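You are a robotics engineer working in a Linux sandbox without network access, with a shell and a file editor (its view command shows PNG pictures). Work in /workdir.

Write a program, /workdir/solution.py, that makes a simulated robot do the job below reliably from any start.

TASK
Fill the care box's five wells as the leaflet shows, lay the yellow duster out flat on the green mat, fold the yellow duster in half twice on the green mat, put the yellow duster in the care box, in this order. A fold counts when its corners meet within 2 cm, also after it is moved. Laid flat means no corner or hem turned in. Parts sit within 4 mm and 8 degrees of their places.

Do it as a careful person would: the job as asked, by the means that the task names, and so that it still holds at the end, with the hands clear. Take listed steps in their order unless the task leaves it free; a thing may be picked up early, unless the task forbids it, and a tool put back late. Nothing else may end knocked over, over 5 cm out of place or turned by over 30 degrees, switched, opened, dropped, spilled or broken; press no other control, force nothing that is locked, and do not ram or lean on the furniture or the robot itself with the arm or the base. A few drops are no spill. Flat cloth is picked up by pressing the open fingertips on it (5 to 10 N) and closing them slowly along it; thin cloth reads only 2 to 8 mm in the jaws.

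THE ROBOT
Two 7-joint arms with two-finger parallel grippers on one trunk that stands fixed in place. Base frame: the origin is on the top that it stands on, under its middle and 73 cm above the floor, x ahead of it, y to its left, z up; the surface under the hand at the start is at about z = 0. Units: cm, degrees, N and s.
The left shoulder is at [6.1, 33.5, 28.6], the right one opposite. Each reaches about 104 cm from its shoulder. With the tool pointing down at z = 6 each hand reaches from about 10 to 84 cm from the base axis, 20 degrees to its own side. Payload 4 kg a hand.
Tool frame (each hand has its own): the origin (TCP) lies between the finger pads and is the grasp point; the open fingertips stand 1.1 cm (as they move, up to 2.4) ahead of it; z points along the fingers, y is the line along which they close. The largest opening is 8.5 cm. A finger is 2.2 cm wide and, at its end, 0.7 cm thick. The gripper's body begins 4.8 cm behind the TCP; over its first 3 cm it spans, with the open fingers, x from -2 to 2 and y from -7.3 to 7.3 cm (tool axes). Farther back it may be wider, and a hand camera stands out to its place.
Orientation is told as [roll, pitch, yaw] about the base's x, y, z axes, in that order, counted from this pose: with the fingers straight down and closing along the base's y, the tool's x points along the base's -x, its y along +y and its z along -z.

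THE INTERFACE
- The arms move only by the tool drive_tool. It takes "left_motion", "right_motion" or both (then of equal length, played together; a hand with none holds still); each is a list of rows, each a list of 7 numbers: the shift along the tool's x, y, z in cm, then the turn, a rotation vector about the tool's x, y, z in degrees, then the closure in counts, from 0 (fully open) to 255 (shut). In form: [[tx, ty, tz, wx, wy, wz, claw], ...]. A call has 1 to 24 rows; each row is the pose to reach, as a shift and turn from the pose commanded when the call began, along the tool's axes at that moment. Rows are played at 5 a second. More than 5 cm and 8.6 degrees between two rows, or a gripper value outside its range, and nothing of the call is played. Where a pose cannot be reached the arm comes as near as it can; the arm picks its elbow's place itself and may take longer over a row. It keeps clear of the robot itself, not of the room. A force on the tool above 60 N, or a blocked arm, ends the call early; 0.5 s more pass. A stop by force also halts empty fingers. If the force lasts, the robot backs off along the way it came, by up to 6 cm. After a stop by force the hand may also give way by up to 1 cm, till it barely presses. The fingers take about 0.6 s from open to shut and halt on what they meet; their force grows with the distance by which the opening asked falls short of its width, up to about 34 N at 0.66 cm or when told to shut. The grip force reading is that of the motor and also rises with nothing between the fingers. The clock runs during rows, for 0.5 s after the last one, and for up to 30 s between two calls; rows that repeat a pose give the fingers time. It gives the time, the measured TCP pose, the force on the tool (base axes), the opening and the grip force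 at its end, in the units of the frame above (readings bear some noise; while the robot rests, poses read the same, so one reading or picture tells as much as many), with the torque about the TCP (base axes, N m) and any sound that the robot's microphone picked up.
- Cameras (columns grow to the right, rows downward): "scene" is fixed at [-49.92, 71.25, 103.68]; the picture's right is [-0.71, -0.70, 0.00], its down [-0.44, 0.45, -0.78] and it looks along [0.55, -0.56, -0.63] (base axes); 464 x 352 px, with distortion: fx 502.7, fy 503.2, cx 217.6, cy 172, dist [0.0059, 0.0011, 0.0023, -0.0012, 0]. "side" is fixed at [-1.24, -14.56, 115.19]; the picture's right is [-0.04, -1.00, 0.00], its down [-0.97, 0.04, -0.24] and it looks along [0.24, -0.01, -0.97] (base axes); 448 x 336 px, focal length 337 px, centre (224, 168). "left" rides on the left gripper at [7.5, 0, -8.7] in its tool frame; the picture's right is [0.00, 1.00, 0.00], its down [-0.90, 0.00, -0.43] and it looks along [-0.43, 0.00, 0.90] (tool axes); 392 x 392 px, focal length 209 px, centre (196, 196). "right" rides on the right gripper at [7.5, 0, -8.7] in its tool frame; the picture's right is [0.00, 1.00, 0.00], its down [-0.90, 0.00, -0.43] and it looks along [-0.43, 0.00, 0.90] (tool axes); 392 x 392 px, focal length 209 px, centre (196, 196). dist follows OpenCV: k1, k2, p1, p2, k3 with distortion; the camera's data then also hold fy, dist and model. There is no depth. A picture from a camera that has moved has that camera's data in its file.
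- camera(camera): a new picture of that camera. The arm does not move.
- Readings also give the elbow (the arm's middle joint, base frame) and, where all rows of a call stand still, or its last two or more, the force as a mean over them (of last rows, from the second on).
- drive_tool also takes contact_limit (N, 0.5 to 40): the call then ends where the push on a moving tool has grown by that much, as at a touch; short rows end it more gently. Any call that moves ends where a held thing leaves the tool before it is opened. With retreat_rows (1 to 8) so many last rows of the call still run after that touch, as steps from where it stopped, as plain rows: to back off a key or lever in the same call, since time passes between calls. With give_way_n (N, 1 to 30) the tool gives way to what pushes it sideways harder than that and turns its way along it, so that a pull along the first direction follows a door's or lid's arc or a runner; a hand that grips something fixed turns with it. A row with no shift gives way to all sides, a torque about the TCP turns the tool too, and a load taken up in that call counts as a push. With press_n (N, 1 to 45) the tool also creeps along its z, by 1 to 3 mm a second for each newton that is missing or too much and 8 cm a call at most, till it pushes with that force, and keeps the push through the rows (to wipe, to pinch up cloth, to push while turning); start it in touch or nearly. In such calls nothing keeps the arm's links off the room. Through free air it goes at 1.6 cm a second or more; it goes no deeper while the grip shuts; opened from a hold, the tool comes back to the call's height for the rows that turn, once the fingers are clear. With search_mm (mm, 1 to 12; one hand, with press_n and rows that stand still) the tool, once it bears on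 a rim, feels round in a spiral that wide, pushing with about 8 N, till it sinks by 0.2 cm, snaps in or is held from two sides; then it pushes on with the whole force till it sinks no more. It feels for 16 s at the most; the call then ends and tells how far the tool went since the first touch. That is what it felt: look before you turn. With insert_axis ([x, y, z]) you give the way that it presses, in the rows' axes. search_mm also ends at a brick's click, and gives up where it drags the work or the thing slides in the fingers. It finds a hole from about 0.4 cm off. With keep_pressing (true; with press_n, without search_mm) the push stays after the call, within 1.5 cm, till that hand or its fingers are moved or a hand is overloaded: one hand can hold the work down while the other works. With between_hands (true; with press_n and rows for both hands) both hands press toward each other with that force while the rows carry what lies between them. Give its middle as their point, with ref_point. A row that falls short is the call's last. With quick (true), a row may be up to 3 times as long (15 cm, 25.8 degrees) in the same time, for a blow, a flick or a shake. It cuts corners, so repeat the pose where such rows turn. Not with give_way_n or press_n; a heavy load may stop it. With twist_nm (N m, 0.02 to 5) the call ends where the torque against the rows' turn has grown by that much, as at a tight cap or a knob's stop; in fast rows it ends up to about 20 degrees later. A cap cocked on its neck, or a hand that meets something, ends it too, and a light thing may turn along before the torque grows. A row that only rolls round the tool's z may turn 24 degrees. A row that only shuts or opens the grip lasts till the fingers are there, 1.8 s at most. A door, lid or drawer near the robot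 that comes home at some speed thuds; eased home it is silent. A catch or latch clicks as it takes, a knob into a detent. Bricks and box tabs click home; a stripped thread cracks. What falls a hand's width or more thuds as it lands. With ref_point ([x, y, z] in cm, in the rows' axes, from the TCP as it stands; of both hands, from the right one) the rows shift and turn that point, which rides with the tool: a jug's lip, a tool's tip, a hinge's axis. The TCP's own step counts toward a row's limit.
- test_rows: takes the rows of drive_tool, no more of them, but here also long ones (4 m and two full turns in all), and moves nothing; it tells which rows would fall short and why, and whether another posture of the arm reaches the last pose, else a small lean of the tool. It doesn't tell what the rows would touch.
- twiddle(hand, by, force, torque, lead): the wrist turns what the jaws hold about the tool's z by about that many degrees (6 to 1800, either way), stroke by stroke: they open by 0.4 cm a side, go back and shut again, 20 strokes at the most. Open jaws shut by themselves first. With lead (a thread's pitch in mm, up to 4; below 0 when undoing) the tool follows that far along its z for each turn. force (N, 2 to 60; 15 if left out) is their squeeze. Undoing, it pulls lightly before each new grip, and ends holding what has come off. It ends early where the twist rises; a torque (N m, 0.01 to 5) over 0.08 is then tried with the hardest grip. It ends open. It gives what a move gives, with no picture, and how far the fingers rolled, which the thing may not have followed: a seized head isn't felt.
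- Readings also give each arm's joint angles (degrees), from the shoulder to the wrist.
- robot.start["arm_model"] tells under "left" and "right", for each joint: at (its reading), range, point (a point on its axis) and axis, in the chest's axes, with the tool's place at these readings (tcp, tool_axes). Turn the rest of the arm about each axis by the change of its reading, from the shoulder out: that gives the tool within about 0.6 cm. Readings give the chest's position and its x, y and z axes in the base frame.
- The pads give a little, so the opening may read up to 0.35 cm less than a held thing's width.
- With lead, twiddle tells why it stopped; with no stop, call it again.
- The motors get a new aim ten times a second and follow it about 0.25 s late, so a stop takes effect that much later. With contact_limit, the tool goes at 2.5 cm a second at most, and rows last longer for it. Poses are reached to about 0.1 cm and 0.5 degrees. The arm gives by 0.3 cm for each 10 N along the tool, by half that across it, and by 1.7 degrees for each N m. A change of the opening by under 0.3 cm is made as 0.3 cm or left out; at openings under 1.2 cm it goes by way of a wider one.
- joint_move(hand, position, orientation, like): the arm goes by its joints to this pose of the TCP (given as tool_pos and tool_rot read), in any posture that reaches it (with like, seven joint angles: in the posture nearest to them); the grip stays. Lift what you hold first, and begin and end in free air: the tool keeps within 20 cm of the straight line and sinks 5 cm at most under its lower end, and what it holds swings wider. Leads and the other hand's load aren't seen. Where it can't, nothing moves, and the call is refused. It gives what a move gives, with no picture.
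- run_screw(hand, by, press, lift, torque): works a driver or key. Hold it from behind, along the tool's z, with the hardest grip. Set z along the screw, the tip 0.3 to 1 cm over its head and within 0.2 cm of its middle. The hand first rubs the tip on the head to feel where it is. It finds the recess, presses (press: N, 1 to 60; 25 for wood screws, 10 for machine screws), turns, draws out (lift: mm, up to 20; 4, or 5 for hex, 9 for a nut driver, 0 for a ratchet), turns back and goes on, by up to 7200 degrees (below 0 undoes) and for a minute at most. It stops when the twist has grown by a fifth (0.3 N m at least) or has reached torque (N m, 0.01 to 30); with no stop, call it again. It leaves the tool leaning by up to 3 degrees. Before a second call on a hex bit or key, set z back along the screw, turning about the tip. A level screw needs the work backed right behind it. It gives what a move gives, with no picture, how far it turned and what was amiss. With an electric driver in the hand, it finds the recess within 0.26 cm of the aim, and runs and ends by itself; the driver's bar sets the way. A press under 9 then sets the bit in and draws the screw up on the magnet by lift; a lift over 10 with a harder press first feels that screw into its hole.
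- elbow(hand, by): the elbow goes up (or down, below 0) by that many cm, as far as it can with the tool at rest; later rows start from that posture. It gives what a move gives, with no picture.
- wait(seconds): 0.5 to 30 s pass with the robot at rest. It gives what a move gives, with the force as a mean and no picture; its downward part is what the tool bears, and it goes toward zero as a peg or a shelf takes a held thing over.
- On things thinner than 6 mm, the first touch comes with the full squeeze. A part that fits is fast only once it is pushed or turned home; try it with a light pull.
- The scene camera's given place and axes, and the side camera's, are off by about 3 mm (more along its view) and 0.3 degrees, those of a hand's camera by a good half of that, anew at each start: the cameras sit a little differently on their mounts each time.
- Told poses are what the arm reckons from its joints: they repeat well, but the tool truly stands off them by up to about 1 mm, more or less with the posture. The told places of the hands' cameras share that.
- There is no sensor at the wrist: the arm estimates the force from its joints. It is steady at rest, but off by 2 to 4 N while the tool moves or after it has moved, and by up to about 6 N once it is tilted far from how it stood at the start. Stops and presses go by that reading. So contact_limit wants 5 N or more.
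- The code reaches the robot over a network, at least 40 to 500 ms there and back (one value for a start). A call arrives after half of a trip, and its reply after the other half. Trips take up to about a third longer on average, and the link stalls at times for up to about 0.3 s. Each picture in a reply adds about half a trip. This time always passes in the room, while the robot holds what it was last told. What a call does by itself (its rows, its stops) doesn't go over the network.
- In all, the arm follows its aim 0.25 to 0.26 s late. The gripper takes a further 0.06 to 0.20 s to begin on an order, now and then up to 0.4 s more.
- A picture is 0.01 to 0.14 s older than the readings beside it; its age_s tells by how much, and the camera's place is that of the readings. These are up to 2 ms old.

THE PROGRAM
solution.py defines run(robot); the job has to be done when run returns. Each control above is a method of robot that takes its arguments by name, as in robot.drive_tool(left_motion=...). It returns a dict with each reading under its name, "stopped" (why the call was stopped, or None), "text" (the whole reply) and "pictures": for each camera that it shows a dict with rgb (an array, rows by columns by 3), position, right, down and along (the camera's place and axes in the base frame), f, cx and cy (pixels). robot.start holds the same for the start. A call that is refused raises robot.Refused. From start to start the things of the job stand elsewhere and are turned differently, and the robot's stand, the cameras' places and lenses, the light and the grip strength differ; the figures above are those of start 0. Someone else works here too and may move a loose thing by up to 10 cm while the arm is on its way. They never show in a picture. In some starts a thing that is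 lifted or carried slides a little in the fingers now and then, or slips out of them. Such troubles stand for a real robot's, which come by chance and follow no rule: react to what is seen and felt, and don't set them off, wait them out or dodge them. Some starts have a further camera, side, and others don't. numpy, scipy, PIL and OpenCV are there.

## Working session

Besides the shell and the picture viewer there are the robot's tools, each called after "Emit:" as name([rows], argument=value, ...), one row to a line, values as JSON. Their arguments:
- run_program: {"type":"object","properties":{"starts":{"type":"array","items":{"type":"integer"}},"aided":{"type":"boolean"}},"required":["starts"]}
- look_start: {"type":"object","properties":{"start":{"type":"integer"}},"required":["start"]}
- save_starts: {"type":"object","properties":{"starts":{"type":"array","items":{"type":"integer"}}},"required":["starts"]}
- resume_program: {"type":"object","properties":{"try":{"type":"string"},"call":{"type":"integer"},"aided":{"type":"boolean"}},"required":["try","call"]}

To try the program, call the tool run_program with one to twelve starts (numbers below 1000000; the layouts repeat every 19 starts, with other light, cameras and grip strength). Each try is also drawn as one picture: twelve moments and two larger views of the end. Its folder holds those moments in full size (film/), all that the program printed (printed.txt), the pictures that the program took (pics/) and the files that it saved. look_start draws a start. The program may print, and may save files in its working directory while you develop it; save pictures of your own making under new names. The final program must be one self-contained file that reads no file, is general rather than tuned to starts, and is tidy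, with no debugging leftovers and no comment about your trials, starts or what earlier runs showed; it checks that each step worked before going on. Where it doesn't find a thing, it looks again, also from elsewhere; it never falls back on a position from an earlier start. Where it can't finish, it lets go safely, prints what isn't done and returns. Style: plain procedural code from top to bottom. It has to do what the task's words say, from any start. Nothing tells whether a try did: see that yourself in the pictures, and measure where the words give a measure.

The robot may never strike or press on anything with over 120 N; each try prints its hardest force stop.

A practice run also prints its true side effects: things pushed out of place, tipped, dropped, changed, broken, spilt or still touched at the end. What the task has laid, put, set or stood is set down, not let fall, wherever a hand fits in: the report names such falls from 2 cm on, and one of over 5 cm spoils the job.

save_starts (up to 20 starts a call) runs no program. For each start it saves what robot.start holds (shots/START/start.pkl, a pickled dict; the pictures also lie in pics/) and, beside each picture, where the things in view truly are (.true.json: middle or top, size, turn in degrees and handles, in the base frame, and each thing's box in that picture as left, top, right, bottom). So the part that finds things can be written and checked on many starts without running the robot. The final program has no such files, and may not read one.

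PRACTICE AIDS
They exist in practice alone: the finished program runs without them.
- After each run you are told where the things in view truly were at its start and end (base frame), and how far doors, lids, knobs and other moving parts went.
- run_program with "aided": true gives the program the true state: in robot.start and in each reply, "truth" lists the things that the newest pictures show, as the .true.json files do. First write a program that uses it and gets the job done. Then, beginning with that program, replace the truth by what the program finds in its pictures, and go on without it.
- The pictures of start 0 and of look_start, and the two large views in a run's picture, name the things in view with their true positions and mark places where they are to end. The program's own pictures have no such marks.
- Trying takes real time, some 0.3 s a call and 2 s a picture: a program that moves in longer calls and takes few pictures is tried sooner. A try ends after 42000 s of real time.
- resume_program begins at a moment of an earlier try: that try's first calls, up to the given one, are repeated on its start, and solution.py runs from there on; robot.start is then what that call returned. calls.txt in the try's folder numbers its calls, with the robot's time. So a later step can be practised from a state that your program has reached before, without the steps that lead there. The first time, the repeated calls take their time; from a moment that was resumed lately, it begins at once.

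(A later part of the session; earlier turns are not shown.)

Emit:
run_program(starts=[69,70,71,72,73,74,75,76,77,78,79,80], aided=true)

```text
start 69: the program ran to its end; ended at 675 s after 365 calls; force stops 0; side effects: none; picture: runs/046_start69/film.png
truly, at the start (base frame, cm): oak oil bottle middle [14.4, -23.6, 5.3], turned 76.0 degrees; beeswax jar middle [20.8, -3.0, 2.4], turned 146.0 degrees; green touch-up pot middle [7.4, 13.9, 2.8], turned -128.0 degrees; blue touch-up pot middle [7.0, -7.4, 2.8], turned -159.0 degrees; cork block middle [14.4, -11.4, 3.5], turned -142.0 degrees; yellow duster middle [37.2, 61.8, 1.8], its own corners [[45.1, 65.4, 0.1], [36.6, 61.1, 0.1], [23.2, 60.0, 0.1], [39.8, 70.2, 0.1]], 29% lying open; green mat top [39.5, 33.5, 0.2], turned -90.0 degrees; care box top [44.1, -3.5, 0.8], turned -90.0 degrees; care box middle [41.0, -3.5, 1.8], turned -90.0 degrees; care leaflet middle [65.4, -9.0, 13.3], turned -90.0 degrees
truly, at the end (base frame, cm): oak oil bottle middle [30.9, 5.6, 6.1], turned -58.0 degrees; beeswax jar middle [31.0, 0.4, 3.2], turned -153.0 degrees; green touch-up pot middle [30.8, -4.6, 3.6], turned -128.0 degrees; blue touch-up pot middle [30.9, -9.2, 3.6], turned -129.0 degrees; cork block middle [30.9, -13.2, 4.3], turned -90.0 degrees; yellow duster middle [43.6, -4.3, 1.2], its own corners [[36.5, 3.4, 1.7], [36.6, 3.2, 1.4], [34.8, 1.1, 3.0], [36.6, 3.4, 2.9]], 27% lying open; green mat top [39.5, 33.5, 0.2], turned -90.0 degrees; care box top [44.1, -3.5, 0.8], turned -90.0 degrees; care box middle [41.0, -3.5, 1.8], turned -90.0 degrees; care leaflet middle [65.4, -9.0, 13.3], turned -90.0 degrees

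start 70: the program ran to its end; ended at 1013 s after 549 calls; force stops 0; side effects: none; picture: runs/046_start70/film.png
truly, at the start (base frame, cm): oak oil bottle middle [35.3, -44.0, 5.3], turned -168.0 degrees; beeswax jar middle [4.9, -15.7, 2.4], turned -130.0 degrees; green touch-up pot middle [17.3, -11.8, 2.8], turned 87.0 degrees; blue touch-up pot middle [0.1, -23.7, 2.8], turned 130.0 degrees; cork block middle [17.7, -23.7, 3.5], turned 18.0 degrees; yellow duster middle [29.3, 51.0, 1.7], its own corners [[36.3, 57.5, 0.1], [29.7, 48.1, 0.1], [17.6, 46.9, 0.1], [28.9, 61.1, 0.1]], 31% lying open; green mat top [34.5, 18.5, 0.2], turned -90.0 degrees; care box top [39.1, -18.5, 0.8], turned -90.0 degrees; care leaflet middle [60.4, -24.0, 13.3], turned -90.0 degrees; care box middle [36.0, -18.5, 1.8], turned -90.0 degrees
truly, at the end (base frame, cm): oak oil bottle middle [26.0, -9.5, 6.1], turned -92.0 degrees; beeswax jar middle [25.9, -14.6, 3.2], turned -175.0 degrees; green touch-up pot middle [25.9, -19.8, 3.6], turned 87.0 degrees; blue touch-up pot middle [25.8, -24.3, 3.6], turned 55.0 degrees; cork block middle [25.8, -28.3, 4.3], turned 90.0 degrees; yellow duster middle [36.0, 23.2, 0.7], its own corners [[26.2, 26.9, 0.9], [27.9, 29.8, 0.4], [27.6, 29.5, 0.4], [27.7, 28.2, 0.4]], 27% lying open; green mat top [34.5, 18.5, 0.2], turned -90.0 degrees; care box top [39.1, -18.8, 0.8], turned -91.0 degrees; care box middle [36.0, -18.7, 1.8], turned -91.0 degrees; care leaflet middle [61.3, -25.2, 13.3], turned -91.0 degrees

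start 71: the program ran to its end; ended at 557 s after 321 calls; force stops 0; side effects: none; picture: runs/046_start71/film.png
truly, at the start (base frame, cm): oak oil bottle middle [12.6, 6.4, 5.3], turned -121.0 degrees; beeswax jar middle [14.8, -5.8, 2.4], turned -123.0 degrees; green touch-up pot middle [19.1, 4.5, 2.8], turned 4.0 degrees; blue touch-up pot middle [29.9, -23.8, 2.8], turned 30.0 degrees; cork block middle [3.4, -11.9, 3.5], turned 131.0 degrees; yellow duster middle [28.9, 66.1, 1.8], its own corners [[37.6, 70.1, 0.1], [31.5, 62.0, 0.1], [17.5, 65.9, 0.1], [32.8, 75.4, 0.4]], 32% lying open; green mat top [39.5, 33.5, 0.2], turned -90.0 degrees; care box top [44.1, -3.5, 0.8], turned -90.0 degrees; care box middle [41.0, -3.5, 1.8], turned -90.0 degrees; care leaflet middle [65.4, -9.0, 13.3], turned -90.0 degrees
truly, at the end (base frame, cm): oak oil bottle middle [30.8, 5.7, 6.1], turned -136.0 degrees; beeswax jar middle [30.9, 0.5, 3.2], turned 176.0 degrees; green touch-up pot middle [30.9, -4.8, 3.6], turned 3.0 degrees; blue touch-up pot middle [30.8, -9.3, 3.6], turned 74.0 degrees; cork block middle [30.9, -13.4, 4.3], turned 90.0 degrees; yellow duster middle [44.4, -3.5, 1.2], its own corners [[37.2, 4.7, 1.3], [38.4, 4.9, 1.0], [37.6, 4.5, 1.1], [37.6, 4.1, 0.9]], 26% lying open; green mat top [39.5, 33.5, 0.2], turned -90.0 degrees; care box top [44.1, -3.5, 0.8], turned -90.0 degrees; care box middle [41.0, -3.5, 1.8], turned -90.0 degrees; care leaflet middle [65.4, -9.0, 13.3], turned -90.0 degrees

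start 72: the program ran to its end; ended at 582 s after 282 calls; force stops 0; side effects: none; picture: runs/046_start72/film.png
truly, at the start (base frame, cm): oak oil bottle middle [33.7, -38.8, 5.3], turned 158.0 degrees; beeswax jar middle [20.3, -3.8, 2.4], turned 140.0 degrees; green touch-up pot middle [13.4, 12.3, 2.8], turned 133.0 degrees; blue touch-up pot middle [19.9, -28.2, 2.8], turned -1.0 degrees; cork block middle [6.0, 7.6, 3.5], turned 9.0 degrees; yellow duster middle [28.3, 57.9, 1.7], its own corners [[37.9, 57.7, 0.1], [27.8, 54.1, 0.5], [15.9, 63.0, 0.1], [36.2, 65.1, 0.1]], 33% lying open; green mat top [39.5, 23.5, 0.2], turned -90.0 degrees; care box top [44.1, -13.5, 0.8], turned -90.0 degrees; care box middle [41.0, -13.5, 1.8], turned -90.0 degrees; care leaflet middle [65.4, -19.0, 13.3], turned -90.0 degrees
truly, at the end (base frame, cm): oak oil bottle middle [30.8, -4.4, 6.1], turned -128.0 degrees; beeswax jar middle [31.0, -9.4, 3.2], turned 95.0 degrees; green touch-up pot middle [30.8, -14.7, 3.6], turned 132.0 degrees; blue touch-up pot middle [30.9, -19.1, 3.6], turned -75.0 degrees; cork block middle [30.9, -23.4, 4.3], turned 90.0 degrees; yellow duster middle [43.5, -13.2, 1.2], its own corners [[35.9, -5.5, 1.4], [36.5, -5.8, 1.2], [35.4, -6.6, 0.9], [36.4, -5.5, 1.8]], 26% lying open; green mat top [39.5, 23.5, 0.2], turned -90.0 degrees; care box top [44.1, -13.5, 0.8], turned -90.0 degrees; care box middle [41.0, -13.5, 1.8], turned -90.0 degrees; care leaflet middle [65.4, -19.0, 13.3], turned -90.0 degrees

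start 73: the program ran to its end; ended at 691 s after 367 calls; force stops 0; side effects: none; picture: runs/046_start73/film.png
truly, at the start (base frame, cm): oak oil bottle middle [23.2, -9.2, 5.3], turned -17.0 degrees; beeswax jar middle [2.2, -15.4, 2.4], turned -58.0 degrees; green touch-up pot middle [8.7, 16.0, 2.8], turned 105.0 degrees; blue touch-up pot middle [29.1, -38.6, 2.8], turned -22.0 degrees; cork block middle [18.8, -17.6, 3.5], turned 98.0 degrees; yellow duster middle [29.9, 54.4, 2.0], its own corners [[37.3, 57.9, 0.1], [29.4, 54.6, 0.8], [18.2, 54.1, 0.1], [33.0, 62.6, 0.1]], 29% lying open; green mat top [39.5, 23.5, 0.2], turned -90.0 degrees; care box top [44.1, -13.5, 0.8], turned -90.0 degrees; care box middle [41.0, -13.5, 1.8], turned -90.0 degrees; care leaflet middle [65.4, -19.0, 13.3], turned -90.0 degrees
truly, at the end (base frame, cm): oak oil bottle middle [30.9, -4.4, 6.1], turned 13.0 degrees; beeswax jar middle [30.8, -9.4, 3.2], turned 17.0 degrees; green touch-up pot middle [30.8, -14.7, 3.6], turned 134.0 degrees; blue touch-up pot middle [30.8, -19.2, 3.6], turned 52.0 degrees; cork block middle [30.9, -23.3, 4.3], turned 90.0 degrees; yellow duster middle [43.6, -13.1, 1.2], its own corners [[35.5, -6.4, 1.0], [36.8, -5.7, 0.9], [36.2, -5.3, 2.0], [36.8, -6.5, 3.7]], 27% lying open; green mat top [39.5, 23.5, 0.2], turned -90.0 degrees; care box top [44.1, -13.5, 0.8], turned -90.0 degrees; care box middle [41.0, -13.5, 1.8], turned -90.0 degrees; care leaflet middle [65.4, -19.0, 13.3], turned -90.0 degrees

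start 74: the program ran to its end; ended at 485 s after 277 calls; force stops 0; side effects: none; picture: runs/046_start74/film.png
truly, at the start (base frame, cm): oak oil bottle middle [7.0, -8.1, 5.3], turned 6.0 degrees; beeswax jar middle [22.0, -36.8, 2.4], turned -178.0 degrees; green touch-up pot middle [0.6, -24.5, 2.8], turned -6.0 degrees; blue touch-up pot middle [11.0, 6.1, 2.8], turned 116.0 degrees; cork block middle [18.5, -16.0, 3.5], turned -6.0 degrees; yellow duster middle [31.4, 52.7, 1.6], its own corners [[38.8, 55.0, 0.1], [31.0, 49.7, 0.1], [16.8, 51.7, 0.1], [34.5, 62.8, -0.2]], 31% lying open; green mat top [39.5, 18.5, 0.2], turned -90.0 degrees; care box top [44.1, -18.5, 0.8], turned -90.0 degrees; care leaflet middle [65.4, -24.0, 13.3], turned -90.0 degrees; care box middle [41.0, -18.5, 1.8], turned -90.0 degrees
truly, at the end (base frame, cm): oak oil bottle middle [30.8, -9.2, 6.1], turned 4.0 degrees; beeswax jar middle [31.0, -14.4, 3.2], turned -134.0 degrees; green touch-up pot middle [30.9, -19.8, 3.6], turned -99.0 degrees; blue touch-up pot middle [30.9, -24.2, 3.6], turned -174.0 degrees; cork block middle [30.9, -28.3, 4.3], turned 90.0 degrees; yellow duster middle [43.6, -18.1, 1.3], its own corners [[36.3, -10.0, 1.2], [36.9, -10.1, 1.0], [34.8, -11.8, 1.0], [37.2, -10.3, 1.4]], 27% lying open; green mat top [39.5, 18.5, 0.2], turned -90.0 degrees; care box top [44.1, -18.5, 0.8], turned -90.0 degrees; care box middle [41.0, -18.5, 1.8], turned -90.0 degrees; care leaflet middle [65.4, -24.0, 13.3], turned -90.0 degrees

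start 75: the program ran to its end; ended at 536 s after 278 calls; force stops 1, the hardest at 60 N; side effects: none; picture: runs/046_start75/film.png
truly, at the start (base frame, cm): oak oil bottle middle [32.1, -41.6, 5.3], turned 61.0 degrees; beeswax jar middle [10.3, -9.4, 2.4], turned 163.0 degrees; green touch-up pot middle [6.7, 12.7, 2.8], turned 60.0 degrees; blue touch-up pot middle [7.3, -23.7, 2.8], turned -172.0 degrees; cork block middle [17.3, -22.6, 3.5], turned -180.0 degrees; yellow duster middle [30.5, 48.8, 1.8], its own corners [[39.2, 51.4, 0.1], [29.5, 47.0, 0.1], [17.3, 49.3, 0.1], [35.0, 56.7, 0.1]], 31% lying open; green mat top [34.5, 18.5, 0.2], turned -90.0 degrees; care box top [39.1, -18.5, 0.8], turned -90.0 degrees; care leaflet middle [60.4, -24.0, 13.3], turned -90.0 degrees; care box middle [36.0, -18.5, 1.8], turned -90.0 degrees
truly, at the end (base frame, cm): oak oil bottle middle [25.9, -9.2, 6.1], turned 148.0 degrees; beeswax jar middle [25.9, -14.3, 3.2], turned 133.0 degrees; green touch-up pot middle [25.8, -19.6, 3.6], turned -179.0 degrees; blue touch-up pot middle [26.0, -24.1, 3.6], turned 39.0 degrees; cork block middle [25.9, -28.2, 4.3], turned -90.0 degrees; yellow duster middle [47.3, 14.2, 0.9], its own corners [[40.5, 5.2, 0.4], [42.3, 24.7, 0.8], [42.1, 25.1, 0.3], [40.8, 4.9, 0.3]], 30% lying open; green mat top [34.5, 18.5, 0.2], turned -90.0 degrees; care box top [39.1, -18.5, 0.8], turned -90.0 degrees; care box middle [36.0, -18.5, 1.8], turned -90.0 degrees; care leaflet middle [60.4, -24.0, 13.3], turned -90.0 degrees

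start 76: the program ran to its end; ended at 1006 s after 400 calls; force stops 0; side effects: none; picture: runs/046_start76/film.png
truly, at the start (base frame, cm): oak oil bottle middle [14.6, -15.5, 5.3], turned 42.0 degrees; beeswax jar middle [5.4, -23.9, 2.4], turned 27.0 degrees; green touch-up pot middle [17.6, -32.7, 2.8], turned -34.0 degrees; blue touch-up pot middle [14.8, -26.2, 2.8], turned -96.0 degrees; cork block middle [22.6, -16.7, 3.5], turned 106.0 degrees; yellow duster middle [39.3, 41.0, 1.8], its own corners [[46.7, 43.2, 0.1], [38.9, 39.1, 1.3], [25.6, 41.4, 0.1], [42.0, 50.7, 0.1]], 30% lying open; green mat top [39.5, 8.5, 0.2], turned -90.0 degrees; care box top [44.1, -28.5, 0.8], turned -90.0 degrees; care leaflet middle [65.4, -34.0, 13.3], turned -90.0 degrees; care box middle [41.0, -28.5, 1.8], turned -90.0 degrees
truly, at the end (base frame, cm): oak oil bottle middle [31.0, -19.3, 6.1], turned 57.0 degrees; beeswax jar middle [31.1, -24.4, 3.2], turned -48.0 degrees; green touch-up pot middle [31.0, -29.6, 3.6], turned -111.0 degrees; blue touch-up pot middle [31.0, -34.1, 3.6], turned -51.0 degrees; cork block middle [31.0, -38.4, 4.3], turned -89.0 degrees; yellow duster middle [43.9, -28.0, 1.2], its own corners [[35.9, -21.2, 1.1], [37.0, -20.2, 0.9], [36.6, -20.0, 1.2], [37.8, -20.3, 1.3]], 27% lying open; green mat top [39.5, 8.5, 0.2], turned -90.0 degrees; care box top [44.2, -28.5, 0.8], turned -90.0 degrees; care box middle [41.1, -28.5, 1.8], turned -90.0 degrees; care leaflet middle [65.4, -34.0, 13.3], turned -90.0 degrees

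start 77: the program ran to its end; ended at 613 s after 342 calls; force stops 0; side effects: none; picture: runs/046_start77/film.png
truly, at the start (base frame, cm): oak oil bottle middle [6.6, -23.9, 5.3], turned -45.0 degrees; beeswax jar middle [13.6, -23.2, 2.4], turned -16.0 degrees; green touch-up pot middle [10.3, -12.3, 2.8], turned -127.0 degrees; blue touch-up pot middle [21.2, -28.5, 2.8], turned -79.0 degrees; cork block middle [22.1, -17.3, 3.5], turned -139.0 degrees; yellow duster middle [32.5, 42.0, 1.8], its own corners [[41.5, 45.8, 0.1], [32.3, 39.0, 0.1], [19.2, 40.4, 0.1], [35.4, 51.7, 0.1]], 33% lying open; green mat top [39.5, 13.5, 0.2], turned -90.0 degrees; care box top [44.1, -23.5, 0.8], turned -90.0 degrees; care box middle [41.0, -23.5, 1.8], turned -90.0 degrees; care leaflet middle [65.4, -29.0, 13.3], turned -90.0 degrees
truly, at the end (base frame, cm): oak oil bottle middle [30.9, -14.4, 6.1], turned -44.0 degrees; beeswax jar middle [30.8, -19.4, 3.2], turned -27.0 degrees; green touch-up pot middle [30.8, -24.7, 3.6], turned 98.0 degrees; blue touch-up pot middle [30.8, -29.2, 3.6], turned -117.0 degrees; cork block middle [31.0, -33.3, 4.3], turned -90.0 degrees; yellow duster middle [43.1, 16.9, 0.7], its own corners [[35.1, 23.7, 0.4], [35.5, 22.6, 0.9], [35.5, 25.1, 0.4], [36.4, 25.0, 0.3]], 26% lying open; green mat top [39.5, 13.5, 0.2], turned -90.0 degrees; care box top [44.1, -23.5, 0.8], turned -90.0 degrees; care box middle [41.0, -23.5, 1.8], turned -90.0 degrees; care leaflet middle [65.4, -29.0, 13.3], turned -90.0 degrees

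start 78: the program ran to its end; ended at 515 s after 292 calls; force stops 0; side effects: none; picture: runs/046_start78/film.png
truly, at the start (base frame, cm): oak oil bottle middle [4.2, -15.2, 5.3], turned 3.0 degrees; beeswax jar middle [20.5, -6.7, 2.4], turned -96.0 degrees; green touch-up pot middle [11.3, 6.7, 2.8], turned -121.0 degrees; blue touch-up pot middle [10.2, -4.6, 2.8], turned 34.0 degrees; cork block middle [19.7, -15.2, 3.5], turned -5.0 degrees; yellow duster middle [36.1, 59.7, 1.5], its own corners [[44.3, 60.2, 0.1], [35.4, 55.1, 0.1], [23.3, 60.9, 0.1], [39.6, 67.0, -4.5]], 32% lying open; green mat top [39.5, 23.5, 0.2], turned -90.0 degrees; care box top [44.1, -13.5, 0.8], turned -90.0 degrees; care box middle [41.0, -13.5, 1.8], turned -90.0 degrees; care leaflet middle [65.4, -19.0, 13.3], turned -90.0 degrees
truly, at the end (base frame, cm): oak oil bottle middle [30.9, -4.3, 6.1], turned 33.0 degrees; beeswax jar middle [31.0, -9.4, 3.2], turned -142.0 degrees; green touch-up pot middle [30.9, -14.8, 3.6], turned -152.0 degrees; blue touch-up pot middle [30.9, -19.2, 3.6], turned 95.0 degrees; cork block middle [31.0, -23.2, 4.3], turned 90.0 degrees; yellow duster middle [48.7, 22.3, 1.0], its own corners [[41.6, 28.4, 0.6], [41.6, 28.3, 0.3], [41.8, 12.3, 0.3], [42.1, 11.6, 0.4]], 27% lying open; green mat top [39.5, 23.5, 0.2], turned -90.0 degrees; care box top [44.1, -13.5, 0.8], turned -90.0 degrees; care box middle [41.0, -13.5, 1.8], turned -90.0 degrees; care leaflet middle [65.4, -19.0, 13.3], turned -90.0 degrees

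start 79: the program ran to its end; ended at 569 s after 306 calls; force stops 0; side effects: none; picture: runs/046_start79/film.png
truly, at the start (base frame, cm): oak oil bottle middle [14.6, -27.8, 5.3], turned -8.0 degrees; beeswax jar middle [27.3, -42.5, 2.4], turned 67.0 degrees; green touch-up pot middle [13.8, 6.9, 2.8], turned -33.0 degrees; blue touch-up pot middle [17.2, -8.5, 2.8], turned 113.0 degrees; cork block middle [16.9, -20.5, 3.5], turned -62.0 degrees; yellow duster middle [32.2, 60.8, 1.7], its own corners [[40.7, 66.2, 0.1], [33.2, 57.6, 0.2], [18.7, 56.3, 0.1], [33.5, 67.2, -4.9]], 30% lying open; green mat top [39.5, 23.5, 0.2], turned -90.0 degrees; care box top [44.1, -13.5, 0.8], turned -90.0 degrees; care box middle [41.0, -13.5, 1.8], turned -90.0 degrees; care leaflet middle [65.4, -19.0, 13.3], turned -90.0 degrees
truly, at the end (base frame, cm): oak oil bottle middle [30.9, -4.3, 6.1], turned -98.0 degrees; beeswax jar middle [30.9, -9.4, 3.2], turned 143.0 degrees; green touch-up pot middle [31.0, -14.8, 3.6], turned 12.0 degrees; blue touch-up pot middle [31.0, -19.2, 3.6], turned 83.0 degrees; cork block middle [31.0, -23.2, 4.3], turned -90.0 degrees; yellow duster middle [44.1, 26.2, 0.7], its own corners [[36.4, 32.6, 0.3], [36.2, 32.0, 0.9], [36.0, 34.4, 0.6], [37.5, 34.4, 0.4]], 27% lying open; green mat top [39.5, 23.5, 0.2], turned -90.0 degrees; care box top [44.1, -13.5, 0.8], turned -90.0 degrees; care box middle [41.0, -13.5, 1.8], turned -90.0 degrees; care leaflet middle [65.4, -19.0, 13.3], turned -90.0 degrees

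start 80: the program ran to its end; ended at 624 s after 332 calls; force stops 0; side effects: none; picture: runs/046_start80/film.png
truly, at the start (base frame, cm): oak oil bottle middle [8.3, -6.4, 5.3], turned -131.0 degrees; beeswax jar middle [24.4, -23.1, 2.4], turned 80.0 degrees; green touch-up pot middle [20.0, 1.1, 2.8], turned -134.0 degrees; blue touch-up pot middle [14.3, -14.5, 2.8], turned -64.0 degrees; cork block middle [8.1, 13.3, 3.5], turned -71.0 degrees; yellow duster middle [31.9, 61.7, 1.8], its own corners [[38.9, 64.1, 0.1], [30.9, 62.0, 0.1], [19.3, 60.1, 0.1], [34.8, 71.3, 0.1]], 30% lying open; green mat top [39.5, 33.5, 0.2], turned -90.0 degrees; care box top [44.1, -3.5, 0.8], turned -90.0 degrees; care box middle [41.0, -3.5, 1.8], turned -90.0 degrees; care leaflet middle [65.4, -9.0, 13.3], turned -90.0 degrees
truly, at the end (base frame, cm): oak oil bottle middle [30.8, 5.7, 6.1], turned -162.0 degrees; beeswax jar middle [31.0, 0.6, 3.2], turned 95.0 degrees; green touch-up pot middle [30.8, -4.7, 3.6], turned -134.0 degrees; blue touch-up pot middle [30.9, -9.3, 3.6], turned 176.0 degrees; cork block middle [30.9, -13.2, 4.3], turned 90.0 degrees; yellow duster middle [43.7, -3.6, 1.2], its own corners [[35.7, 2.9, 1.1], [36.6, 3.7, 2.0], [36.0, 4.1, 1.5], [36.2, 3.9, 1.3]], 27% lying open; green mat top [39.5, 33.5, 0.2], turned -90.0 degrees; care box top [44.1, -3.5, 0.8], turned -90.0 degrees; care box middle [41.0, -3.5, 1.8], turned -90.0 degrees; care leaflet middle [65.4, -9.0, 13.3], turned -90.0 degrees
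```

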